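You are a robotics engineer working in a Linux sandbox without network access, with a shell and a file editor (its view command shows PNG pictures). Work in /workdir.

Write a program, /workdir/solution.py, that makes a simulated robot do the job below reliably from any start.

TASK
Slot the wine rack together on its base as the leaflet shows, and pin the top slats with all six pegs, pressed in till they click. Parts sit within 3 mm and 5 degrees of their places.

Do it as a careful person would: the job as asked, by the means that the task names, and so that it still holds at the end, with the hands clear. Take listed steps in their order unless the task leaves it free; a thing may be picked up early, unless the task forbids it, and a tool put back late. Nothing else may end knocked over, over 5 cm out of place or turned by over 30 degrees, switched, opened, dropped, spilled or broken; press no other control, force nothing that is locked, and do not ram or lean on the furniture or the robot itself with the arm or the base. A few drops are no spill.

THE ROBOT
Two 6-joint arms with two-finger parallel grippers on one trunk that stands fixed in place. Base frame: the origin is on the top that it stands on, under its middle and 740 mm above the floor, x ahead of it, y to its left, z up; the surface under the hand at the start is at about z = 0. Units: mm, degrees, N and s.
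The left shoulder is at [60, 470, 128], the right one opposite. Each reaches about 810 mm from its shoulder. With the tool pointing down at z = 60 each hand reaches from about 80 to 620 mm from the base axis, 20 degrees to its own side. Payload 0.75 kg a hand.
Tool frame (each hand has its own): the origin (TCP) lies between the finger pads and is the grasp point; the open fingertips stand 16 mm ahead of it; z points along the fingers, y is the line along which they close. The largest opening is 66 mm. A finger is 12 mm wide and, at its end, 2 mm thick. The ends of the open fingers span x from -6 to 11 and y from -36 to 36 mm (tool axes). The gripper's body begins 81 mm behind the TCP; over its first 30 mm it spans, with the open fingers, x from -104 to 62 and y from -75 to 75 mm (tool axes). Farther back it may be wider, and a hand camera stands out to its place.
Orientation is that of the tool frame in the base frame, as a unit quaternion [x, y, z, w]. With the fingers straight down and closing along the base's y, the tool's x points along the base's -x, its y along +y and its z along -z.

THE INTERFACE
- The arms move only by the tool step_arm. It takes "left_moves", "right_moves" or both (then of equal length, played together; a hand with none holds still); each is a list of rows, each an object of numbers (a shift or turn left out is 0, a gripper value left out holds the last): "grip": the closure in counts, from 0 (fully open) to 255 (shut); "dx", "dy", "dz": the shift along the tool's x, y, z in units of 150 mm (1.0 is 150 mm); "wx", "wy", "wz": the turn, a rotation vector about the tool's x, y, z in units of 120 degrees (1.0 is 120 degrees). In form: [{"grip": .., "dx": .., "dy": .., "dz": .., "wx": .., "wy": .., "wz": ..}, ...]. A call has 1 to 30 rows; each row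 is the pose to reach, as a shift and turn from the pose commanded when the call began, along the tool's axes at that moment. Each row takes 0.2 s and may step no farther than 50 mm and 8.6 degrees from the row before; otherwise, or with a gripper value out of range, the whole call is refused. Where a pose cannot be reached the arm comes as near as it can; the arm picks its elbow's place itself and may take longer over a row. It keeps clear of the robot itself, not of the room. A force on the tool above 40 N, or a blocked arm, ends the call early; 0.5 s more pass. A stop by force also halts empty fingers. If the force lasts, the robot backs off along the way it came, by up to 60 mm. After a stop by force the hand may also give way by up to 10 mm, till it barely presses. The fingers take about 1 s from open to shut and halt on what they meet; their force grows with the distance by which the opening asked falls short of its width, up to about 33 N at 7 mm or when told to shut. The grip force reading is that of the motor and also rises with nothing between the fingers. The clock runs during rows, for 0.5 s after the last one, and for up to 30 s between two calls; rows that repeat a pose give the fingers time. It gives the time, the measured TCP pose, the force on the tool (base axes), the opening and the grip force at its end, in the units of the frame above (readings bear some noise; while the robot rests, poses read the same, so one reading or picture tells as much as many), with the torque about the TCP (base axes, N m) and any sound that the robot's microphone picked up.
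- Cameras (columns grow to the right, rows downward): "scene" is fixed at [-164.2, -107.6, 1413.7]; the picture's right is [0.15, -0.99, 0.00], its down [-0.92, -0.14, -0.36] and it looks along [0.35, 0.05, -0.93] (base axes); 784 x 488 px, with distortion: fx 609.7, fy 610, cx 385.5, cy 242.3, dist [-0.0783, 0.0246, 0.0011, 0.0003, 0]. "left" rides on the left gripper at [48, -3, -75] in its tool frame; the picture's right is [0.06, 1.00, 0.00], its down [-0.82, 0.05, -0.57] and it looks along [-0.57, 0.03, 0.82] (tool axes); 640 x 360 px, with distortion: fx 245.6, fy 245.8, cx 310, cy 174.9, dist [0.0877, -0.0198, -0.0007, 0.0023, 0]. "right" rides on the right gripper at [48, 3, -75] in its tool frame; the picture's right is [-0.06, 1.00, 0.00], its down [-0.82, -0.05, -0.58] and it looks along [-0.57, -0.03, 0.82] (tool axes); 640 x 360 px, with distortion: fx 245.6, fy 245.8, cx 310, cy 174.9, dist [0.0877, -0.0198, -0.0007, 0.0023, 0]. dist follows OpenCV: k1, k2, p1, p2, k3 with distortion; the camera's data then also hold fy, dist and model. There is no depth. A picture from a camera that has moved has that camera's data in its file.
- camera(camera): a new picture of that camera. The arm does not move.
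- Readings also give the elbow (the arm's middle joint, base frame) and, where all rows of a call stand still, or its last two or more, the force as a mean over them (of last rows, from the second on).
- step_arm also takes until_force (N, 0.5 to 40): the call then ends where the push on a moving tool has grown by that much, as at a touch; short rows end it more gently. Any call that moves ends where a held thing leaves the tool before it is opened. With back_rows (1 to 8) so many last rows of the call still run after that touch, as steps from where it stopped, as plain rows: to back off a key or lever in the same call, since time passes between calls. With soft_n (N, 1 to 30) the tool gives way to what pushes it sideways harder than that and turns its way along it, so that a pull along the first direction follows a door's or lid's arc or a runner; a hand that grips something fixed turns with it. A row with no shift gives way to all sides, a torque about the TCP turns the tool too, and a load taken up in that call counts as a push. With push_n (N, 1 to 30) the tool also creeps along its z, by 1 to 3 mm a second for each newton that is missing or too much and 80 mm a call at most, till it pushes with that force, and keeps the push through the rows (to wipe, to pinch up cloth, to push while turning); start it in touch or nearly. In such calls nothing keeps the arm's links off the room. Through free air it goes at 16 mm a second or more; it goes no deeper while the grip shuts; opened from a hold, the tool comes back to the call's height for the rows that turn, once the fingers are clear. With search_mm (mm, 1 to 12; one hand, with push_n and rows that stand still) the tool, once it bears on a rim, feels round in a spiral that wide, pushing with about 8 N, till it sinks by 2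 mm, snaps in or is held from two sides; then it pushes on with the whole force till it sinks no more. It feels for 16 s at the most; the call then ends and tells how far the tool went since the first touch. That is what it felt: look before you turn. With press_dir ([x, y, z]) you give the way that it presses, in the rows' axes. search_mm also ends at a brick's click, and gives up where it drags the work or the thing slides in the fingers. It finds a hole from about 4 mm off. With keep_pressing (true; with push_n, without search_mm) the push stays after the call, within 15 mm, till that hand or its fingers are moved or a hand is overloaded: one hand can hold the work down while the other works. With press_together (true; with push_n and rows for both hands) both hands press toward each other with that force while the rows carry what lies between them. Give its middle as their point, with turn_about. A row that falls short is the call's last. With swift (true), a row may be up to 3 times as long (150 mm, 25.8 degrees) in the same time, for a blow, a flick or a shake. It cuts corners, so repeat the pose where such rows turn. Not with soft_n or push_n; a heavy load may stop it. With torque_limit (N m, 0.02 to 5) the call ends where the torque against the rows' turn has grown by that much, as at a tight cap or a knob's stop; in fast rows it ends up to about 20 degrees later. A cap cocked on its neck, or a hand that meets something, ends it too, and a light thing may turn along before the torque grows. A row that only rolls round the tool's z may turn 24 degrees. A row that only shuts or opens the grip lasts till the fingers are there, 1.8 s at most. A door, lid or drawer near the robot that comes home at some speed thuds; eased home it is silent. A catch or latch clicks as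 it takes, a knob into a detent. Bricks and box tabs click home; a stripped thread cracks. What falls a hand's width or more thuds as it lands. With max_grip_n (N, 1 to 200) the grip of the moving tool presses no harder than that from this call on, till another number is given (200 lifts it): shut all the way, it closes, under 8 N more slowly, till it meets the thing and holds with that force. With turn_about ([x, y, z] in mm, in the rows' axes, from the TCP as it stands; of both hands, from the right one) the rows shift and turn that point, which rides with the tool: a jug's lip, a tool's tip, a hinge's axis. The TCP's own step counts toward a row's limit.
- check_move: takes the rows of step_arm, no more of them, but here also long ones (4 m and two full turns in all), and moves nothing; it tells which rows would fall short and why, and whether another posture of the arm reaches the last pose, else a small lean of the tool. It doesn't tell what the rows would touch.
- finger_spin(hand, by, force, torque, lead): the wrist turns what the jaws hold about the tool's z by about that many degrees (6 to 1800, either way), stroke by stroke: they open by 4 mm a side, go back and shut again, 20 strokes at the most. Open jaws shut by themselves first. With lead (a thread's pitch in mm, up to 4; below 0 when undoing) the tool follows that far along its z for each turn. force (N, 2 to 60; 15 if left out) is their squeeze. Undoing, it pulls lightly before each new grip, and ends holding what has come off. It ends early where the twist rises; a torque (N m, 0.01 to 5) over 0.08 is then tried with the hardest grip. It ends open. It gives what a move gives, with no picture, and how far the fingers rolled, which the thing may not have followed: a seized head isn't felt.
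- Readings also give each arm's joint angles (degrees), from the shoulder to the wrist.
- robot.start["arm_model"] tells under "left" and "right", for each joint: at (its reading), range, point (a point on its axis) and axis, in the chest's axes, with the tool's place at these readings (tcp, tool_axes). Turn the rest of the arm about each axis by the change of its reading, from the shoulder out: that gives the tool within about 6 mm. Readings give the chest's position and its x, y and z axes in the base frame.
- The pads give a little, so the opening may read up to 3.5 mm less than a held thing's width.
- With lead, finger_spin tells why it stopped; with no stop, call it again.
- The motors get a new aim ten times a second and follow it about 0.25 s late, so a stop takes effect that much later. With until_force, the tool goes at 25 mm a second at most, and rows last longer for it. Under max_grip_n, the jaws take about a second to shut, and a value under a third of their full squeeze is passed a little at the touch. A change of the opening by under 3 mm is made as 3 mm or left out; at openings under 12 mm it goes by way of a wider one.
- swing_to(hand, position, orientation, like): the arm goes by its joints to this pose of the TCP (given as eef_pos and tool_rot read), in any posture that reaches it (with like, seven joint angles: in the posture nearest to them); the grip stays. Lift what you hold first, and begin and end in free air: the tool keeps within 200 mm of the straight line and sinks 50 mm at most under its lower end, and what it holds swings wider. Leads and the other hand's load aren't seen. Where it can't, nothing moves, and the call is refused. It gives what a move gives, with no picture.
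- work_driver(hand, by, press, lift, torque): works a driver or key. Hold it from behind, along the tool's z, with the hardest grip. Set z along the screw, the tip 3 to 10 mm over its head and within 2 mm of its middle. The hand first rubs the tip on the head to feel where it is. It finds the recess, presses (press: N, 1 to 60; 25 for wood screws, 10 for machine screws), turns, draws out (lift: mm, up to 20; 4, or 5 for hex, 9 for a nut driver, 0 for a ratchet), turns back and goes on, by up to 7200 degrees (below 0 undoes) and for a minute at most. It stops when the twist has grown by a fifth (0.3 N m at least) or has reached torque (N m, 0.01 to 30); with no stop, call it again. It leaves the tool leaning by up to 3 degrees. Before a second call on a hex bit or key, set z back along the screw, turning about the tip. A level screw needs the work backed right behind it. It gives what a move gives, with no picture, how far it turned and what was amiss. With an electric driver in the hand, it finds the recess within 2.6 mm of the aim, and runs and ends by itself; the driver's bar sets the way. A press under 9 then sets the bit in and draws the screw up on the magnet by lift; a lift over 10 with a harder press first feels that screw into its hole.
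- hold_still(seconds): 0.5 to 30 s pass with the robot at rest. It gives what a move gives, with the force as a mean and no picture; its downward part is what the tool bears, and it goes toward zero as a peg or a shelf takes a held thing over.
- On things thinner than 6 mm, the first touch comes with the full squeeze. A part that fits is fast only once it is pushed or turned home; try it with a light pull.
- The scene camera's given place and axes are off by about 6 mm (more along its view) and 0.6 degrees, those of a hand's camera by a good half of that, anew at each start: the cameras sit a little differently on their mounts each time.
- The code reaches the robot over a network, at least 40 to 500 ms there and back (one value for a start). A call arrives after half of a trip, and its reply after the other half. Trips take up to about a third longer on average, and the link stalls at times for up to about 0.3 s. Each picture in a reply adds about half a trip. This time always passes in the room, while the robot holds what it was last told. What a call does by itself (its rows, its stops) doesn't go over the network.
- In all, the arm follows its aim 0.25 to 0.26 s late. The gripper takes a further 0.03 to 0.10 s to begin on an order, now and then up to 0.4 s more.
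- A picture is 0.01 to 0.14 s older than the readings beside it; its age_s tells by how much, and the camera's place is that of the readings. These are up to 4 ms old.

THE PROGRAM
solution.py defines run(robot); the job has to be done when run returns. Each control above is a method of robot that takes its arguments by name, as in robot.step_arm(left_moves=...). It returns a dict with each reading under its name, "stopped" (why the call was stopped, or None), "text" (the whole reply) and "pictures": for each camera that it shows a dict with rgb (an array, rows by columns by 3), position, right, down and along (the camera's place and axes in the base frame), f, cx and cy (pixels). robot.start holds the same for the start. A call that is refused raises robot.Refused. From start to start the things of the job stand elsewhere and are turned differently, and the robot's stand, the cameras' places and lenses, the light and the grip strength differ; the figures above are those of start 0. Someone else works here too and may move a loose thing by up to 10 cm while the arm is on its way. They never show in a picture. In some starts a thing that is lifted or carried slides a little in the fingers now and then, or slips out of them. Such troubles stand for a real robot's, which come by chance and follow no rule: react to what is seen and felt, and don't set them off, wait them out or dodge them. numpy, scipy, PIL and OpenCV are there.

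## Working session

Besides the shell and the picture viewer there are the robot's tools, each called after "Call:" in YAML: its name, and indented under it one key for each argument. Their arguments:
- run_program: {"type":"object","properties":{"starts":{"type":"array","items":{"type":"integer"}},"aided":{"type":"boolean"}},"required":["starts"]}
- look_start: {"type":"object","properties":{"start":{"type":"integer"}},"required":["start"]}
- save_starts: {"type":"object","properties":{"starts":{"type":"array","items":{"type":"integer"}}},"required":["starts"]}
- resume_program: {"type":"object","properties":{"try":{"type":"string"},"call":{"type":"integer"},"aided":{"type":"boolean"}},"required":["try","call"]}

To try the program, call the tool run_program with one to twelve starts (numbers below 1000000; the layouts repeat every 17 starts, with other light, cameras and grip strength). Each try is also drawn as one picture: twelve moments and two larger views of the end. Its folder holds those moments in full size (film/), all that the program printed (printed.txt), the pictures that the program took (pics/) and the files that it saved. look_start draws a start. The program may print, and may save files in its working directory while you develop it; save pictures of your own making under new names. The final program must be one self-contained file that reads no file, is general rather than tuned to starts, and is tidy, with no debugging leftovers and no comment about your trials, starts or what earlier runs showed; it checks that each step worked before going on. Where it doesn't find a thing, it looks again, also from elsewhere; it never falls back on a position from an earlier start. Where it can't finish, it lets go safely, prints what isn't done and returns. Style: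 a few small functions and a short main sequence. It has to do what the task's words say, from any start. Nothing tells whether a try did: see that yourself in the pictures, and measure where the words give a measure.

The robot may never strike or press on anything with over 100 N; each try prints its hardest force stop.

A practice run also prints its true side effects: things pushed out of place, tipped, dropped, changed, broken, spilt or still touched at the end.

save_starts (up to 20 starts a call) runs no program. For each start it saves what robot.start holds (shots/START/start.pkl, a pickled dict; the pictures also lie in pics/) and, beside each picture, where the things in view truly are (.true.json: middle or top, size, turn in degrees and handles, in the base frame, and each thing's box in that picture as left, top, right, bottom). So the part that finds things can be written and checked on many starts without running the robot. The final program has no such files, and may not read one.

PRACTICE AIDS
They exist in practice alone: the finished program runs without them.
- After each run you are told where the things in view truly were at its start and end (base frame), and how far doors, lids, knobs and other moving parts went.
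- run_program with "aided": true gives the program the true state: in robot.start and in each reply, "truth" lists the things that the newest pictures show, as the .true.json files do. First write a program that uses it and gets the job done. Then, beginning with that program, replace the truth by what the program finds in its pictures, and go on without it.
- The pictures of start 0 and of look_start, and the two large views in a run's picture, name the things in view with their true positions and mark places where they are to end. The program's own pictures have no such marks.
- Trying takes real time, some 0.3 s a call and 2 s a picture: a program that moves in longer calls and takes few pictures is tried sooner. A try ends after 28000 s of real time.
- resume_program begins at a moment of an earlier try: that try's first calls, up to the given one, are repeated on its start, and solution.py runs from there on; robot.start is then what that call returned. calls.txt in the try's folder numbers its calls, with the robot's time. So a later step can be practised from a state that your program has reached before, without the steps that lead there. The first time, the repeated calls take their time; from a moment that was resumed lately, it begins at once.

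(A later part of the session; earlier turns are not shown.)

```bash
cd /workdir && cat src/g_*.py src/h_*.py
```

```text
# ---------------------------------------------------------------- the rack

def board_slots(z):
    return shift(np.array([-HALF_SPAN, HALF_SPAN]), 0, z) @ turn('z', 90)


RAIL_ROWS, SLAT_ROWS = np.array([-RAIL_GAP, RAIL_GAP]), np.array([-SLAT_PITCH, 0, SLAT_PITCH])
STAGES = [(kind, list(slots)) for kind, slots in (
    (RAIL, shift(0, RAIL_ROWS, 20)), (NOTCHED, board_slots(60)), (RAIL, shift(0, RAIL_ROWS, 120)),
    (DRILLED, board_slots(160)), (SLAT, shift(0, SLAT_ROWS, 233)),
    (PEG, shift(*combinations((-HALF_SPAN, HALF_SPAN), SLAT_ROWS), 219)))]
PEG_PROUD, PEG_TOP = 14.0, np.array([0, 0, 38.0])


def joints(xs, ys, z):
    return np.stack(combinations(xs, ys, [z]), 1)


# Where each kind of part bears on what lies under it, and where it bears the next ones.
ENDS = (-HALF_SPAN, HALF_SPAN)
FEET = {RAIL: joints(ENDS, 0, 8), NOTCHED: joints(RAIL_ROWS, 0, 8), DRILLED: joints(RAIL_ROWS, 0, 8),
        SLAT: joints(ENDS, 0, 0), PEG: joints(0, 0, 26)}
SEATS = {BASE: joints(ENDS, RAIL_ROWS, 28), RAIL: joints(ENDS, 0, 48), NOTCHED: joints(RAIL_ROWS, 0, 68),
         DRILLED: joints(SLAT_ROWS, 0, 73), SLAT: joints(ENDS, 0, 12)}


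def fitted_slot(scene, kind, slot):
    """The pose of a slot, going by where the parts under it truly are."""
    T = scene.base.T @ slot
    seats = np.vstack([apply(part.T, SEATS[part.kind]) for part in scene.rack() if part.kind in SEATS])
    seats = apply(inverse(T), seats)
    off = np.array([min(seats - foot, key=norm) for foot in FEET[kind]])
    off *= norm(off)[:, None] < 5
    skew = (off[-1, 1] - off[0, 1]) / (np.ptp(FEET[kind][:, 0]) + 1e-9)
    return T @ shift(*off.mean(0)) @ turn('z', np.degrees(skew))


def misfit(scene, part, slot):
    """How far the part's feet are from their seats, along the slot's axes."""
    feet = apply(inverse(fitted_slot(scene, part.kind, slot)) @ part.T, FEET[part.kind])
    return np.abs(feet[np.argsort(feet[:, 0])] - FEET[part.kind]).max(0)


def turned_about(kind, T):
    """The poses in which a part of this kind is let go in the slot T."""
    if kind is PEG:
        return T @ shift(0, 0, PEG_PROUD) @ turn('z', np.arange(0, 360, 15.0))
    return T @ turn('z', np.array([0, 180.0]))


class Carry:
    """A plan to take a part with one hold and to let it go at a pose."""

    def __init__(self, cost, arm, part, hold, goal, slot=None):
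        self.cost, self.arm, self.part, self.goal, self.slot = cost, arm, part, goal, slot
        holds = HOLDS[part.kind]
        self.tool, self.thickness, self.opening = holds.tools[hold], holds.thickness[hold], holds.openings[hold]


def cheapest(plans):
    return min((plan for plan in plans if plan and plan.cost < np.inf), key=lambda plan: plan.cost, default=None)


def rate_picks(scene, part, solids, rough=False):
    """For each arm and hold, what it costs to take the part; holds like those that have failed cost more."""
    holds = HOLDS[part.kind]
    chosen = (~holds.rough | rough) & holds.suit(part.T)
    costs = {arm: rate_holds(arm, part.kind, part.T[None], scene.room(arm, solids), chosen)[0] for arm in scene.arms}
    for arm, tool in part.failed_holds:
        costs[arm] += 2 * (norm(untwist(inverse(tool) @ holds.tools)) < 22)
    return costs


def rate_slot(scene, kind, slot, solids):
    """For each arm and hold, the cost of the best way to put a part into this slot, and its pose then."""
    poses, out = turned_about(kind, scene.base.T @ slot), {}
    for arm in scene.arms:
        costs = rate_holds(arm, kind, poses, scene.room(arm, solids), ~HOLDS[kind].rough)
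        out[arm] = costs.min(0), poses[costs.argmin(0)]
    return out


def plan_carry(scene, parts, slots):
    """The easiest way to get one of the parts into one of the slots, or else to where that is easier."""
    kind, solids, plans = parts[0].kind, scene.solids(), []
    places = [rate_slot(scene, kind, slot, solids) for slot in slots]
    for part in parts:
        for arm, pick in rate_picks(scene, part, scene.solids([part])).items():
            for slot, (place, poses) in zip(slots, (rated[arm] for rated in places)):
                hold = np.argmin(pick + place)
                plans.append(Carry(pick[hold] + place[hold], arm, part, hold, poses[hold], slot))
    best = cheapest(plans)
    if best and best.cost < 9:
        return best
    return cheapest([best] + [plan_relay(scene, part, places, scene.solids([part])) for part in parts])


def rests(kind):
    """The ways to set a part down, best first: upright, and if need be on one end."""
    upright = np.array([kind.rest, kind.rest @ kind.flip][:1 + (kind in REVERSIBLE)])
    return [*upright] + [kind.lying(turn('y', a)) for a in (90, -90) if kind in (RAIL, NOTCHED, DRILLED)]


def free_spots(scene, kind, rest, solids):
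    """Poses on the table that have room for a part, and how crowded they are."""
    x, y, heading = scene.random.uniform((110, -420, 0), (560, 420, 360), (6000, 3)).T
    spots = shift(x, y) @ turn('z', heading) @ rest
    gaps = Room(FIXTURES + solids).gaps([(kind.points[::3], spots, 0)], 40.0)
    return spots[gaps > 12], 20 / gaps[gaps > 12]


def plan_aside(scene, arm):
    """Where the arm can best set down what it holds."""
    spots, crowding = free_spots(scene, arm.load.kind, scene.solids())
    tools = over_table(spots @ inverse(arm.grip))
    costs = crowding + norm(tools[:, :3, 3] - arm.pose()[:3, 3]) / 200
    best = np.argsort(costs + rate(arm, tools, 0))[:400]
    costs = costs[best] + rate(arm, tools[best], arm.width + 10, scene.room(arm, scene.solids()))
    if costs.min(initial=np.inf) == np.inf:
        raise NoWay('no room to set the %s down' % arm.load.kind.name)
    return spots[best[np.argmin(costs)]]


def plan_relay(scene, part, places, later):
    """A move to a spot on the table from which, amid the later solids, the part can go to one of the places."""
    kind, others = part.kind, scene.solids([part])
    picks = rate_picks(scene, part, scene.solids(), rough=True)
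    onward = {arm: np.min([rated[arm][0] for rated in places], 0) for arm in scene.arms}
    if min(cost.min() for cost in picks.values()) == np.inf:
        return None
    spots, crowding = free_spots(scene, kind, others + later)

    def leg(costs, poses, solids):
        best = {arm: (cost <= np.sort(cost)[5]) & (cost < np.inf) for arm, cost in costs.items()}
        return np.array([cost + rate_holds(arm, kind, poses, solids and scene.room(arm, solids), best[arm])
                         for arm, cost in costs.items()])

    hope = leg(picks, spots, None).min((0, 2)) + leg(onward, spots, None).min((0, 2)) + crowding
    for batch in np.array_split(np.argsort(hope)[:720], 6):
        total = leg(picks, spots[batch], others) + (leg(onward, spots[batch], later).min((0, 2)) + crowding[batch])[:, None]
        if total.size and total.min() < np.inf:
            arm, spot, hold = np.unravel_index(np.argmin(total), total.shape)
            return Carry(0.7 * total.min() + 4, scene.arms[arm], part, hold, spots[batch[spot]])


def plan_press(scene, peg):
    """The arm that can best press on this peg's head, and its pose then with the head at the origin."""
    tools = pointing(0, 0, 0, *combinations(np.arange(0, 360, 15.0), np.arange(0, 71, 10.0), (0, 90, 180, 270)))
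    corners = joints((TIP_X - TIP_WIDTH / 2, TIP_X + TIP_WIDTH / 2), (-2, 2), 16) @ np.swapaxes(tools[:, :3, :3], 1, 2)
    lowest = corners[..., 2:] < corners[..., 2:].min(1, keepdims=True) + 0.3
    tools[:, :3, 3] = -(corners * lowest).sum(1) / lowest.sum(1)
    heads = shift(*apply(scene.base.T @ peg.slot, PEG_TOP)) @ shift(0, 0, np.array([[0], [12]]))
    costs = np.array([rate(arm, heads @ tools, 0, scene.room(arm, scene.solids([peg]))).max(0) + 8 * (1 + tools[:, 2, 2])
                      for arm in scene.arms])
    if costs.min() == np.inf:
        raise NoWay('a peg cannot be pressed')
    arm, way = np.unravel_index(np.argmin(costs), costs.shape)
    return scene.arms[arm], tools[way]


def plan_clearing(scene, part):
    """A move for a part that would be hard to get at once the rack has grown; None if there is no need."""
    order = [kind for kind, _ in STAGES]
    staying = [s for p in scene.known() if p.kind not in order[:order.index(part.kind) + 1] for s in p.solids()]
    slots = [T for kind, slots in STAGES if kind is part.kind for T in slots]
    height = slots[-1][2, 3] + part.kind.high[2]
    later = staying + [(box_hull((-135, -95, 0), (135, 95, height)), scene.base.T)]
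    now, then = (min(cost.min() for cost in rate_picks(scene, part, solids, True).values()) for solids in (staying, later))
    if then > now + 1:
        return plan_relay(scene, part, [rate_slot(scene, part.kind, T, staying) for T in slots], later)


# ---------------------------------------------------------------- moving and looking

def efforts(postures):
    """For each step of a path, the share of the longest row that it takes."""
    T = chain(postures)[5]
    steps = untwist(inverse(T[:-1]) @ T[1:])
    return np.maximum(norm(steps[:, :3]) / 49, norm(steps[:, 3:]) / 8.4)


def resample(values, marks, wanted):
    return np.array([np.interp(wanted, marks, column) for column in values.T]).T


def spread_rows(paths, pace):
    """Equally many postures along each path, closer together at both ends."""
    paths = [np.vstack([between(a, b, 4.0) for a, b in zip(path, path[1:])]) for path in paths]
    marks = [np.r_[0, np.cumsum(efforts(path) + 1e-6)] for path in paths]
    counts = np.arange(1, int(max(mark[-1] for mark in marks) / pace) + 4)
    progress = np.cumsum(np.minimum(np.minimum(counts, counts[::-1]), 3))
    return [resample(path, mark, mark[-1] * progress / progress[-1]) for path, mark in zip(paths, marks)]


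class Rig:
    """The robot, driven by the true geometry that the scene holds."""

    def __init__(self, robot):
        self.robot, self.scene, self.last_sight = robot, Scene(robot.start), {}
        self.arms = self.scene.arms

    def call(self, control, **arguments):
        try:
            reply = getattr(self.robot, control)(**arguments)
        except self.robot.Refused as refusal:
            raise Trouble(str(refusal))
        for arm in self.arms:
            arm.read(reply)
            if arm.load and arm.load.T is not None:
                arm.load.T = arm.pose() @ arm.grip
        return reply

    def swing(self, arm, command):
        """Goes to a posture by its joints; this also makes sure of what the arm is commanded to."""
        T = arm.as_read(command)
        self.call('swing_to', hand=arm.name, position=T[:3, 3].tolist(),
                  orientation=Rotation.from_matrix(T[:3, :3]).as_quat().tolist(), like=list(arm.angles))
        arm.command = command

    def play(self, commands):
        """Sends joint commands as rows; gives the last reply."""
        paths = {arm: np.vstack([arm.command, rows]) for arm, rows in commands.items()}
        pieces = np.ceil(np.max([efforts(path) for path in paths.values()], 0) + 1e-6).astype(int)
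        wanted = np.concatenate([k + np.arange(1, n + 1) / n for k, n in enumerate(pieces)])
        for chunk in np.array_split(wanted, 1 + len(wanted) // 21):
            moves = {}
            for arm, path in paths.items():
                rows = resample(path, np.arange(len(path)), chunk)
                steps = untwist(inverse(arm.as_read(arm.command)) @ arm.as_read(rows)) / np.repeat([150, 120], 3)
                moves[arm.name + '_moves'] = [dict(zip(('dx', 'dy', 'dz', 'wx', 'wy', 'wz'), s)) for s in steps.tolist()]
                arm.command = rows[-1]
            reply = self.call('step_arm', **moves)
            if reply['stopped'] or 'out of reach' in reply['text']:
                for arm in paths:
                    arm.command = arm.q if reply['stopped'] else arm.q + lag(arm.q, 0)
                raise Trouble('the arm was stopped: %s' % (reply['stopped'] or 'out of reach'))
        return reply

    def glide(self, paths, pace=0.7, free=True):
        """Takes arms along paths of postures. What is left over in free air is made up for from then on."""
        rows = spread_rows([np.vstack([arm.q, path]) for arm, path in paths.items()], pace)
        reply = self.play({arm: arm.commands_for(postures) for arm, postures in zip(paths, rows)})
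        for arm, postures in zip(paths, rows):
            arm.bias = np.clip(0.85 * arm.bias + 0.4 * free * np.abs(arm.ways) * (arm.q - postures[-1]), -0.4, 0.4)
        return reply

    def travel(self, arm, posture):
        scene = self.scene
        self.glide({arm: route(arm, posture, scene.room(arm, scene.solids(), scene.other(arm).q))[1:]})

    def park(self, arm):
        if np.abs(arm.q - arm.parked()).max() > 3:
            self.travel(arm, arm.parked())

    def make_room(self, arm, postures):
        """Parks the other arm if it is in the way of these postures."""
        other = self.scene.other(arm)
        if Room(other.solids(other.q)).gaps(bodies(arm, postures, OPEN)).min() < 25:
            self.park(other)

    def straight(self, arm, T, pace=0.2, free=True):
        here = arm.pose()
        path = arm.solve(here @ twist(np.linspace(0, 1, 7)[1:, None] * untwist(inverse(here) @ T)))
        if np.isnan(path).any():
            raise NoWay('out of reach of the %s arm' % arm.name)
        return self.glide({arm: path}, pace, free)

    def settle(self, arm, T, within=0.7, free=True):
        """Brings the tool to T as exactly as the joints allow; height and turn matter less."""
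        for _ in range(5):
            here = arm.pose()
            error = np.r_[here[:3, 3] - T[:3, 3], untwist(inverse(T) @ here)[3:]]
            if norm(error * [1, 1, 0.4, 0.6, 0.6, 0.6]) < within:
                break
            self.straight(arm, T, free=free)

    def wiggle(self, arm, T):
        """Circles about T, so that what bears on a chamfer slides in."""
        k = np.arange(18)
        radius = np.minimum(3, 1.5 * np.minimum(k + 1, k[::-1]))
        path = arm.solve(shift(radius * np.cos(k * np.pi / 4), radius * np.sin(k * np.pi / 4)) @ T)
        if not np.isnan(path).any():
            self.play({arm: arm.commands_for(path)})

    def bear_down(self, arm, T, force):
        """Makes the fingertips, at T, push straight down with this force."""
        above, q = arm.solve(shift(0, 0, np.array([10, 0])) @ T)
        ways = np.round(0.55 * np.clip((q - above) / NEGLIGIBLE, -1, 1))
        strain = joint_torques(q, HAND + 16, [0, 0, -force]) / STIFFNESS
        return self.play({arm: np.linspace(arm.command, q + lag(q, ways) - arm.bias + strain, 6)[1:]})

    def open_to(self, arm, width):
        if abs(width - arm.width) > 1.5 or not width:
            counts = round(float(np.clip((OPEN - width) / 0.26, 0, 255))) if width else 255
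            self.call('step_arm', **{arm.name + '_moves': [{'grip': counts}]})

    def pictures(self, *owners):
        sights = []
        for owner in owners:
            picture = self.call_camera(owner.name)
            sights.append(Sight(owner, picture, self.arms))
            self.last_sight[owner] = sights[-1]
            if self.scene.table_colour:
                sights[-1].classify(self.scene.table_colour[owner])
        return sights

    def call_camera(self, name):
        return self.robot.camera(camera=name)['pictures'][name]

    def look(self, *owners, doubtful=()):
        """Brings the scene up to date with new pictures."""
        traces = self.scene.follow(self.pictures(*owners), doubtful)
        for arm in self.arms:
            if arm.load and arm.load.T is not None:
                arm.grip = inverse(arm.pose()) @ arm.load.T
        return traces

    def watch(self, arm, point, distance, part=None, keep_out=()):
        """Brings this arm's camera to where it has a good view of the point, or of the part there."""
        scene, other = self.scene, self.scene.other(arm)
        heading, lean, far, spin = combinations(np.arange(0, 360, 15.0), (25, 40, 52, 64, 76), (1, 1.25, 1.6), (0, 180))
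        eyes = pointing(*point, heading, lean, spin) @ shift(0, 0, -distance * far) @ turn('y', 18)
        q = arm.solve(eyes @ shift(*-arm.mount[:3, 3]))
        able = np.flatnonzero(np.minimum(q - LOWEST, HIGHEST - q).min(1) > 4)
        room = scene.room(arm, scene.solids() + list(keep_out), other.q)
        able = able[(room.gaps(bodies(arm, q[able], OPEN), 30.0) >= 30) & allowed(q[able], OPEN)]
        crossing = norm(np.cross(unit(eyes[:, :3, 3] - point), unit(other.camera(other.q)[0][:3, 3] - point)))
        worth = (0.4 + crossing) / far * np.sin(np.radians(lean)) ** 0.3 - norm((q - arm.q) * LEVERS) / 5000
        able = able[np.argsort(-worth[able])][:24]
        if part:
            worth[able] *= [self.view_of(part, arm, q[k]) * far[k] + 1 for k in able]
        self.open_to(arm, OPEN)
        for k in able[np.argsort(-worth[able])][:4]:
            try:
                return self.glide({arm: route(arm, q[k], room)[1:]})
            except NoWay:
                continue

    def view_of(self, part, arm, q):
        """How much of the part's edges the arm's camera would see from this posture."""
        sight = copy.copy(self.last_sight[arm])
        sight.q, sight.postures = q, [(a, q if a is arm else a.q) for a in self.arms]
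        return agreement(self.scene.traces([sight], [part]))[1]
```

```bash
cd /workdir && cat src/i_*.py; cat dev/hooks.py
```

```text
# ---------------------------------------------------------------- the steps of the job

# Places to look from, for the left arm: x, y, z, heading, lean and spin. The right arm mirrors them.
SURVEY = [(300, 260, 310, -40, 5, 0), (300, 210, 310, -50, 5, 0), (360, 290, 300, -90, 20, 0),
          (440, 230, 290, -10, 25, 0), (340, 340, 310, 0, 3, 0), (190, 250, 310, 0, -3, 0), (230, 220, 290, -140, 10, 0),
          (310, 420, 310, -90, 0, 0), (330, 450, 300, 70, 5, 0), (400, 300, 280, -25, 15, 172)]


def survey_posture(arm, place):
    return unchain(inverse(arm.shoulder) @ pointing(*np.multiply(place, [1, arm.side, 1, arm.side, 1, arm.side])))


def survey(rig):
    """Looks over the table from many sides, learns the arms' true geometry and finds the parts."""
    scene = rig.scene
    sights = rig.pictures(scene.overview, *rig.arms)
    for arm in rig.arms:
        rig.swing(arm, survey_posture(arm, SURVEY[0]))
    for k, place in enumerate(SURVEY[1:]):
        rig.glide({arm: survey_posture(arm, place) for arm in rig.arms})
        sights += rig.pictures(*rig.arms, *[scene.overview] * (k in (4, 7)))
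    rig.glide({arm: arm.parked() for arm in rig.arms})
    scene.learn_colours(sights)
    scene.find_base(sights)
    if scene.base.T is None:
        raise Trouble('the base was not found')
    scene.find(sights)
    scene.recalibrate_overview(sights)


def find_missing(rig):
    """Looks for the missing parts from ever more sides, first about where they were lost."""
    scene, sights = rig.scene, []
    unknown = [(box_hull((0, -700, 0), (800, 700, 80)), np.eye(4))]
    places = [part.lost_at[:2] for part in scene.missing() if part.lost_at is not None][:2] * 2
    for place in [None] + places + [(350, 250), (350, -250), (520, -50), (170, 0), (250, 480), (300, -480)]:
        for arm in rig.arms:
            rig.park(arm)
        if place is not None:
            for arm in rig.arms:
                rig.watch(arm, np.r_[scene.random.normal(place, 25), 20], 280, keep_out=unknown)
        sights = sights[-9:] + rig.pictures(scene.overview, *rig.arms)
        scene.find(sights)
        if not scene.missing():
            return
    scene.phantoms = []


def gripping(arm):
    """Tells whether the fingers are as far apart as their load makes them."""
    return arm.width > 3 if arm.load.kind is PEG else -5 < arm.width - HOLDS[arm.load.kind].thickness < 2


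def check_hold(arm):
    if not gripping(arm):
        raise Trouble('the %s is not in the hand' % arm.load.kind.name)


def look_before_taking(rig, arm, part):
    scene = rig.scene
    before = {other: other.middle() for other in scene.known() if other is part or other.kind is not PEG}
    scene.slide([part], 1.0)
    rig.look(arm, scene.overview)
    if part.T is None and part.kind is PEG:
        scene.phantoms.append((PEG, part.lost_at))
    if any(other.T is None or norm(other.middle() - place) > 8 for other, place in before.items()):
        raise Trouble('something has been moved')


def fetch(rig, plan):
    """Takes the part and lifts it."""
    arm, part = plan.arm, plan.part
    rig.park(rig.scene.other(arm))
    rig.open_to(arm, plan.opening)
    rig.travel(arm, arm.solve(backed_off(part.T @ plan.tool)))
    look_before_taking(rig, arm, part)
    tool = over_table(part.T @ plan.tool)
    rig.settle(arm, backed_off(tool), 2.0)
    rig.straight(arm, shift(0, 0, 0.5) @ tool, free=False)
    rig.settle(arm, tool, 1.2, free=False)
    rig.open_to(arm, 0)
    arm.load, arm.grip, part.slot = part, inverse(arm.pose()) @ part.T, None
    arm.grip[1, 3] -= apply(arm.grip, plan.tool[:3, 3])[1]
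    check_hold(arm)
    rig.straight(arm, lifted(arm.pose()))
    check_hold(arm)


def look_at_load(rig, arm, *owners, doubt=1.0):
    """Measures how the part sits in the fingers."""
    check_hold(arm)
    turning = 4.0 if arm.load.kind is PEG else 1.0
    spread = np.r_[1.5, 0.6, 1.5, turning * np.array([0.5, 1.5, 0.5])]
    rig.scene.belief.loosen([arm.load], doubt * spread, arm.pose())
    rig.look(arm, *owners, doubtful=[arm.load] * (doubt > 0.5))


def let_go(rig, arm):
    arm.load = None
    rig.open_to(arm, min(arm.width + 9, OPEN))
    rig.straight(arm, backed_off(arm.pose()))


def put_down(rig, arm, spot):
    """Sets the held part on the table."""
    part = arm.load
    rig.travel(arm, arm.solve(lifted(over_table(spot @ inverse(arm.grip)))))
    if part.kind is not PEG:
        look_at_load(rig, arm)
    check_hold(arm)
    tool = over_table(shift(0, 0, -0.7 * (part.kind is not PEG)) @ spot @ inverse(arm.grip))
    rig.settle(arm, shift(0, 0, 7) @ tool, 1.5)
    rig.straight(arm, tool, 0.06, free=False)
    rig.scene.set_down(part, spot, 4.0 if part.kind is PEG else 2.0)
    let_go(rig, arm)
    rig.look(arm, doubtful=[part])


def seat(rig, plan):
    """Lowers the held part into its slot while both cameras watch, and lets go once it is in."""
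    scene, arm, part = rig.scene, plan.arm, plan.part
    other, in_slot = scene.other(arm), inverse(scene.base.T @ plan.slot) @ plan.goal
    entry, tolerance = (16.0, (3.5, 3.5, PEG_PROUD + 6)) if part.kind is PEG else (12.0, (2, 2, 2))

    def tool(height):
        return shift(0, 0, height) @ fitted_slot(scene, part.kind, plan.slot) @ in_slot @ inverse(arm.grip)

    def is_in(doubt=1.0):
        look_at_load(rig, arm, other, doubt=doubt)
        return np.all(misfit(scene, part, plan.slot) < tolerance)

    def lower():
        if Room(scene.solids()).gaps(hand(np.array([tool(0), tool(entry)]), arm.width)).min() < -1:
            raise NoWay('the hand has no room at the rack')
        rig.settle(arm, tool(entry + 4), 1.5)
        if is_in(0.3):
            return True
        rig.settle(arm, tool(entry))
        rig.straight(arm, tool(-1.5), 0.06, free=False)
        if is_in():
            return True
        rig.wiggle(arm, tool(max(misfit(scene, part, plan.slot)[2] - PEG_PROUD * (part.kind is PEG) - 6, -1.5)))
        rig.straight(arm, tool(-1.5), 0.06, free=False)
        return is_in()

    rig.travel(arm, arm.solve(tool(30)))
    check_hold(arm)
    rig.watch(other, part.middle() - [0, 0, 20], 150 if part.kind is PEG else 240, part,
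              arm.solids(arm.solve(tool(0))) + arm.solids(arm.solve(backed_off(tool(0)))))
    for _ in range(3):
        if is_in() or lower():
            break
        rig.straight(arm, shift(0, 0, 20) @ arm.pose())
    else:
        raise Trouble('the %s does not go in' % part.kind.name)
    part.slot = plan.slot
    let_go(rig, arm)
    scene.belief.loosen([part], np.array([1, 1, 1.5, 1, 1, 0.5]), part.T)
    rig.look(arm, other)
    if part.T is None or np.any(misfit(scene, part, plan.slot) > np.maximum(tolerance, (3, 3, 2))):
        raise Trouble('the %s has not stayed in its place' % part.kind.name)
    part.home = part.kind is not PEG


def carry_out(rig, plan):
    try:
        fetch(rig, plan)
        if plan.slot is None:
            put_down(rig, plan.arm, plan.goal)
        else:
            seat(rig, plan)
    except Trouble:
        plan.part.failed_holds.append((plan.arm, plan.tool))
        raise


def press(rig, peg):
    """Pushes a peg that stands in its hole down with the shut fingertips till it clicks."""
    scene = rig.scene
    arm, way = plan_press(scene, peg)
    other, clicked = scene.other(arm), False

    def tool(height):
        return shift(*apply(fitted_slot(scene, PEG, peg.slot), PEG_TOP) + [0, 0, height]) @ way

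    rig.make_room(arm, arm.solve(np.array([tool(0), tool(40), backed_off(tool(20))])))
    rig.open_to(arm, 0)
    rig.travel(arm, arm.solve(tool(40)))
    rig.watch(other, peg.middle(), 170, peg, arm.solids(arm.solve(tool(0))))
    rig.look(other)
    if peg.T is None:
        raise Trouble('the peg is gone')
    proud = misfit(scene, peg, peg.slot)[2]
    rig.settle(arm, tool(proud + 5), 1.0)
    for force, height in ((12, 10), (22, 6), (25, 4), (28, 4)):
        clicked = 'snap' in rig.bear_down(arm, tool(min(height, proud)), force)['text']
        if clicked:
            rig.bear_down(arm, tool(0), 22)
            break
    rig.straight(arm, tool(40))
    peg.T = fitted_slot(scene, PEG, peg.slot) @ shift(0, 0, 0 if clicked else proud / 2)
    scene.belief.forget(peg, np.diag([0.1, 0.1, 1 if clicked else 25, 0.1, 0.1, 0]))
    peg.home = clicked
    rig.look(other, doubtful=[peg] * (not clicked))
    peg.home = clicked or peg.T is not None and misfit(scene, peg, peg.slot)[2] < 1
    if not peg.home:
        raise Trouble('the peg has not clicked')


def withdraw(rig, arm):
    """Takes the hand out from among the parts, and up from whatever may stand unseen on the table."""
    with contextlib.suppress(NoWay):
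        if Room(TABLE + rig.scene.solids()).gaps(bodies(arm, arm.q[None], arm.width, arm.load))[0] < 8:
            rig.straight(arm, (lifted if arm.load else backed_off)(arm.pose()))
        if arm.pose()[2, 3] < 120:
            rig.travel(arm, arm.solve(shift(0, 0, 130 - arm.pose()[2, 3]) @ arm.pose()))
    rig.swing(arm, arm.command)


def recover(rig):
    """Gets both hands empty and parks them."""
    for arm in sorted(rig.arms, key=lambda arm: arm.load is not None):
        if arm.load and not gripping(arm):
            arm.load.lose()
            let_go(rig, arm)
        withdraw(rig, arm)
        if arm.load:
            put_down(rig, arm, plan_aside(rig.scene, arm))
        rig.park(arm)


def open_slots(scene):
    """The first kind of part that still has empty slots, and those slots."""
    for kind, slots in STAGES:
        free = [slot for slot in slots if not any(part.home and part.slot is slot for part in scene.parts)]
        if free:
            return kind, free
    return None, []


def clear_the_way(rig, seen):
    """Moves one of the parts that the growing rack would hide; tells whether there was one."""
    for part in rig.scene.loose():
        if part not in seen:
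            seen.add(part)
            plan = part.slot is None and plan_clearing(rig.scene, part)
            if plan:
                carry_out(rig, plan)
                return True
    return False


def fill(rig, kind, slots):
    """Does one thing towards filling one of the slots."""
    parts = [part for part in rig.scene.loose() if part.kind is kind]
    standing = [part for part in parts if kind is PEG and part.slot is not None]
    if standing:
        return press(rig, standing[0])
    plan = parts and plan_carry(rig.scene, parts, slots)
    if not plan:
        find_missing(rig)
        raise Trouble('no %s can be got at' % kind.name)
    carry_out(rig, plan)


def build(rig):
    """Goes through the leaflet's steps; after any trouble it tidies up and looks again."""
    scene, sought, cleared, troubles, shaken = rig.scene, set(), {}, 0, False
    for _ in range(150):
        kind, slots = open_slots(scene)
        if not slots or troubles > 8:
            return
        try:
            if shaken:
                recover(rig)
            if not sought.issuperset(scene.missing()):
                find_missing(rig)
            shaken, sought = False, set(scene.missing())
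            if kind is PEG or not clear_the_way(rig, cleared.setdefault(slots[0][2, 3], set())):
                fill(rig, kind, slots)
            if len(open_slots(scene)[1]) != len(slots):
                troubles = 0
        except Trouble as trouble:
            print('Trying again, as', trouble)
            troubles, shaken = troubles + 1, True


def inspect(rig):
    """Looks the rack over from two sides, and notes which parts are truly in their places."""
    scene = rig.scene
    for arm in rig.arms:
        rig.watch(arm, apply(scene.base.T, np.array([0, 0, 200.0])), 280)
    for part in scene.rack()[1:]:
        scene.belief.loosen([part], np.array([1, 1, 1.5, 0.3, 0.3, 0.3]), part.T)
    rig.look(*rig.arms)
    for part in scene.rack()[1:]:
        part.home &= misfit(scene, part, part.slot).max() < 3


def leave(rig):
    """Sets down whatever is still held and takes the hands away."""
    for _ in range(3):
        with contextlib.suppress(Trouble):
            return recover(rig)


def run(robot):
    rig = Rig(robot)
    try:
        survey(rig)
        build(rig)
        inspect(rig)
    except Trouble as trouble:
        print('Giving up, as', trouble)
    leave(rig)
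    undone = [part.kind.name for part in rig.scene.parts if part.kind in HOLDS and not part.home]
    print('Not in place: ' + ', '.join(undone) if undone else 'The rack is built and pinned.')
"""Development logging round the real program."""
import os,sys,time,pickle,json,traceback,copyreg
import numpy as np,cv2
np.set_printoptions(precision=1,suppress=True,linewidth=200)
def install(G):
    cfg=json.load(open('/workdir/dev/cfg.json'))
    st=dict(calls=0,clock=0,looks=0,rig=None);f=[None];data=[]
    def log(*a):
        if f[0] is None: f[0]=open('log.txt','a')
        print('[%d %.0fs]'%(st['calls'],st['clock']),*a,file=f[0],flush=True)
    G['log']=log;G['ST']=st
    Rig,Scene=G['Rig'],G['Scene'];inverse,untwist,agreement,apply=G['inverse'],G['untwist'],G['agreement'],G['apply']
    def name(p): return '%s%d'%(p.kind.name[0],st['rig'].scene.parts.index(p))
    def wrap(owner,key,before=None,after=None):
        d=owner if isinstance(owner,dict) else None
        orig=d[key] if d else getattr(owner,key)
        def w(*a,**k):
            m=before(*a,**k) if before else None
            r=orig(*a,**k)
            if after: after(r,m,*a,**k)
            return r
        if d: d[key]=w
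        else: setattr(owner,key,w)
    class Proxy:
        def __init__(s,robot): s.r=robot;s.start=robot.start;s.Refused=robot.Refused
        def __getattr__(s,n):
            def w(**k):
                try: r=getattr(s.r,n)(**k)
                except s.Refused as e: log('REFUSED',n,e);raise
                st['calls']+=1
                if 'clock' in r: st['clock']=r['clock']
                if r.get('stopped'): log('STOP',r['stopped'],r['text'][:400])
                extra=[l for l in r.get('text','').split('\n') if any(w in l.lower() for w in ('click','thud','sound','short','crack','heard','left the'))]
                if extra: log('TEXT',extra)
                if r.get('truth'): st['truth']=r['truth']
                return r
            return w
    def after_call(r,m,rig,control,**k):
        data.append(dict(n=st['calls'],control=control,moved=[a for a in k if 'moves' in a],arms=[dict(q=a.q,c=a.command,strain=a.ways,bias=a.bias,w=a.width,load=a.load and a.load.kind.name,F=r[a.name+'_force'],M=r[a.name+'_torque']) for a in rig.arms]))
    wrap(Rig,'call',None,after_call)
    def after_straight(r,m,rig,arm,T,pace=.2,free=True):
        P=arm.pose();log('  straight',arm.name[0],'d',T[:3,3]-m[:3,3],'err',P[:3,3]-T[:3,3],untwist(inverse(T)@P)[3:],'F',np.array(r[arm.name+'_force']),'' if free else 'CONTACT')
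    wrap(Rig,'straight',lambda rig,arm,*a,**k:arm.pose(),after_straight)
    wrap(Rig,'travel',None,lambda r,m,rig,arm,q:log('  travel',arm.name[0],arm.pose()[:3,3],'err',arm.pose()[:3,3]-arm.frames(q)[5][:3,3]))
    wrap(Rig,'open_to',None,lambda r,m,rig,arm,w:log('  grip',arm.name[0],w,'->',arm.width))
    def draw(s,traces):
        im=np.clip(s.image,0,255).astype(np.uint8)[...,::-1];im=cv2.resize(im,None,fx=2,fy=2,interpolation=cv2.INTER_CUBIC)
        for t in traces:
            if t.sight is s and t.part.T is not None:
                t.place();e,c=t.match(1)
                for u,a,b in zip(t.at,e,c): cv2.circle(im,tuple(np.round(u*2+.5).astype(int)),1,(0,255,0) if abs(a)<1 and b>.15 else (255,0,0),-1)
        return im
    def before_look(rig,*o,**k): return {p:p.T for p in rig.scene.known()},[a.grip for a in rig.arms]
    def after_look(tr,m,rig,*o,**k):
        S=rig.scene;out=[]
        for p,T in m[0].items():
            sh,am=agreement(tr,[p])
            if p.T is None: out.append('%s LOST(%.2f/%d)'%(name(p),sh,am));continue
            d=p.middle()-apply(T,p.kind.middle)
            if np.abs(d).max()>.8 or (sh<.5 and am>25) or any(a.load is p for a in rig.arms): out.append('%s %s %.2f/%d'%(name(p),d,sh,am))
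        for a,g in zip(rig.arms,m[1]):
            if a.load and a.load.T is not None: out.append('inhand %s'%untwist(a.grip@st['plan'].tool))
        p=st.get('plan')
        if p and p.slot is not None and p.part.T is not None:
            ft=apply(inverse(G['fitted_slot'](S,p.part.kind,p.slot))@p.part.T,G['FEET'][p.part.kind]);ft=ft[np.argsort(ft[:,0])]-G['FEET'][p.part.kind]
            if np.abs(ft).max()<50: out.append('feet %s'%ft.ravel())
        sights=list(dict.fromkeys(t.sight for t in tr))
        log('  look',' '.join('%s:%.2f'%(s.owner.name[0],agreement([t for t in tr if t.sight is s])[0]) for s in sights),'|',' ; '.join(out))
        os.makedirs('ov',exist_ok=True)
        if cfg.get('overlays',True):
            for s in sights: cv2.imwrite('ov/%04d_%s.jpg'%(st['calls'],s.owner.name),draw(s,tr),[cv2.IMWRITE_JPEG_QUALITY,85])
    wrap(Rig,'look',before_look,after_look)
    wrap(Rig,'watch',None,lambda r,m,rig,arm,*a,**k:log('  watch',arm.name[0],arm.pose()[:3,3],'NONE' if r is None else ''))
    wrap(Scene,'chase',lambda S,p,s:log('  chase',name(p)))
    wrap(Scene,'find',lambda S,s:[p for p in S.parts if p.T is None],lambda r,m,S,s:log('find',' '.join('%s%s'%(name(p),'?' if p.T is None else p.middle()[:2].round().astype(int)) for p in m)))
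    KINDS={k.name:k for k in G.values() if isinstance(k,G['Kind'])};SLOTS=[T for _,s in G['STAGES'] for T in s]
    def snapshot(rig):
        S=rig.scene;os.makedirs('snap',exist_ok=True)
        plain=lambda o:{k:v for k,v in vars(o).items() if isinstance(v,(np.ndarray,float,int,bool,str,type(None)))}
        pickle.dump(dict(parts=[dict(plain(p),kind=p.kind.name,slot=None if p.slot is None else [k for k,T in enumerate(SLOTS) if T is p.slot][0]) for p in S.parts],
            arms=[plain(a) for a in S.arms],overview=S.overview.T,P=S.belief.P,colours=[S.table_colour[o] for o in (*S.arms,S.overview)],start=st['start']),open('snap/%04d.pkl'%st['calls'],'wb'))
    def reload(path,robot):
        d=pickle.load(open(path,'rb'));st['start']=robot.start=d['start'];rig=Rig(robot);S=rig.scene
        for p,v in zip(S.parts,d['parts']): vars(p).update(v,kind=KINDS[v['kind']],slot=None if v['slot'] is None else SLOTS[v['slot']])
        for a,v in zip(S.arms,d['arms']): vars(a).update(v)
        S.overview.T,S.belief.P=d['overview'],d['P'];S.table_colour=dict(zip((*S.arms,S.overview),d['colours']));st['calls']=int(path[-8:-4])
        return rig
    G['reload_snapshot']=reload
    def before_carry(rig,p):
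        st['plan']=p;snapshot(rig)
        log('CARRY',p.arm.name,name(p.part),p.part.middle(),'->',apply(p.goal,p.part.kind.middle),'relay' if p.slot is None else 'slot','cost %.1f'%p.cost,'lean %.0f/%.0f'%tuple(np.degrees(np.arccos(-(T@p.tool)[2,2])) for T in (p.part.T,p.goal)),'at',p.tool[:3,3],'cpu %.0f'%time.process_time())
        if cfg.get('stop_at')==p.part.kind.name and p.slot is not None: raise KeyboardInterrupt
    def after_carry(r,m,rig,p):
        st['plan']=None;st['n']=st.get('n',0)+1
        if st['n']>=cfg.get('carries',999): snapshot(rig);raise KeyboardInterrupt
    wrap(G,'carry_out',before_carry,after_carry)
    wrap(G,'press',lambda rig,p:(snapshot(rig),log('PRESS',name(p))),lambda r,m,rig,p:log('  pressed',p.home))
    wrap(Rig,'bear_down',None,lambda r,m,rig,arm,T,F:log('  bear',arm.name[0],F,'err',arm.pose()[:3,3]-T[:3,3],'F',np.array(r[arm.name+'_force']),'lean %.0f'%np.degrees(np.arccos(-T[2,2]))))
    if cfg.get('presspics'): wrap(Rig,'bear_down',None,lambda r,m,rig,arm,T,F:(rig.scene.belief.loosen([p for p in rig.scene.rack() if p.kind.name=='peg' and not p.home],[1,1,4,0,0,0],T*0+np.eye(4)),rig.look(rig.scene.other(arm))))
    def after_attempt(r,m,rig,*a):
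        if len(rig.scene.known())<len(rig.scene.parts):
            snapshot(rig);log('MISSING',[name(p) for p in rig.scene.parts if p.T is None]);st['miss']=st.get('miss',0)+1
            if st['miss']>=cfg.get('misses',3): raise KeyboardInterrupt
    wrap(G,'find_missing',None,after_attempt)
    wrap(G,'inspect',None,lambda r,m,rig:log('INSPECT',' '.join('%s%s'%(name(p),G['misfit'](rig.scene,p,p.slot)) for p in rig.scene.rack()[1:])))
    wrap(G,'recover',lambda rig:log('RECOVER'))
    wrap(Rig,'wiggle',None,lambda r,m,rig,arm,T:log('  wiggle err',arm.pose()[:3,3]-T[:3,3]))
    def prn(*a,**k): log('PRINT',*a);print('[%d]'%st['calls'],*[str(x)[:110] for x in a])
    G['print']=prn
    main=G['run']
    def run(robot):
        robot=Proxy(robot)
        if cfg.get('resume'):
            rig=reload(cfg['resume'],robot);G['Rig']=lambda r:rig;st['rig']=rig
            G['survey']=lambda rig:rig.pictures(*rig.arms)
        else:
            st['start']={k:v for k,v in robot.start.items() if k!='pictures'};st['start']['pictures']={c:{k:v for k,v in p.items() if k!='rgb'} for c,p in robot.start['pictures'].items()}
            wrap(Rig,'__init__',lambda rig,r:st.update(rig=rig))
        try:
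            if cfg.get('script'): exec(open(cfg['script']).read(),dict(G,rig=st['rig'],robot=robot,snapshot=snapshot))
            else: main(robot)
        except KeyboardInterrupt: pass
        except Exception: log(traceback.format_exc());print(traceback.format_exc()[-500:])
        finally:
            pickle.dump(data,open('data.pkl','wb'));print('calls',st['calls'],'clock',st['clock'],'cpu %.0f'%time.process_time())
            if st['rig'] and st['rig'].scene.table_colour:
                S=st['rig'].scene;print('home',' '.join(name(p) for p in S.parts if p.home))
    return run
```

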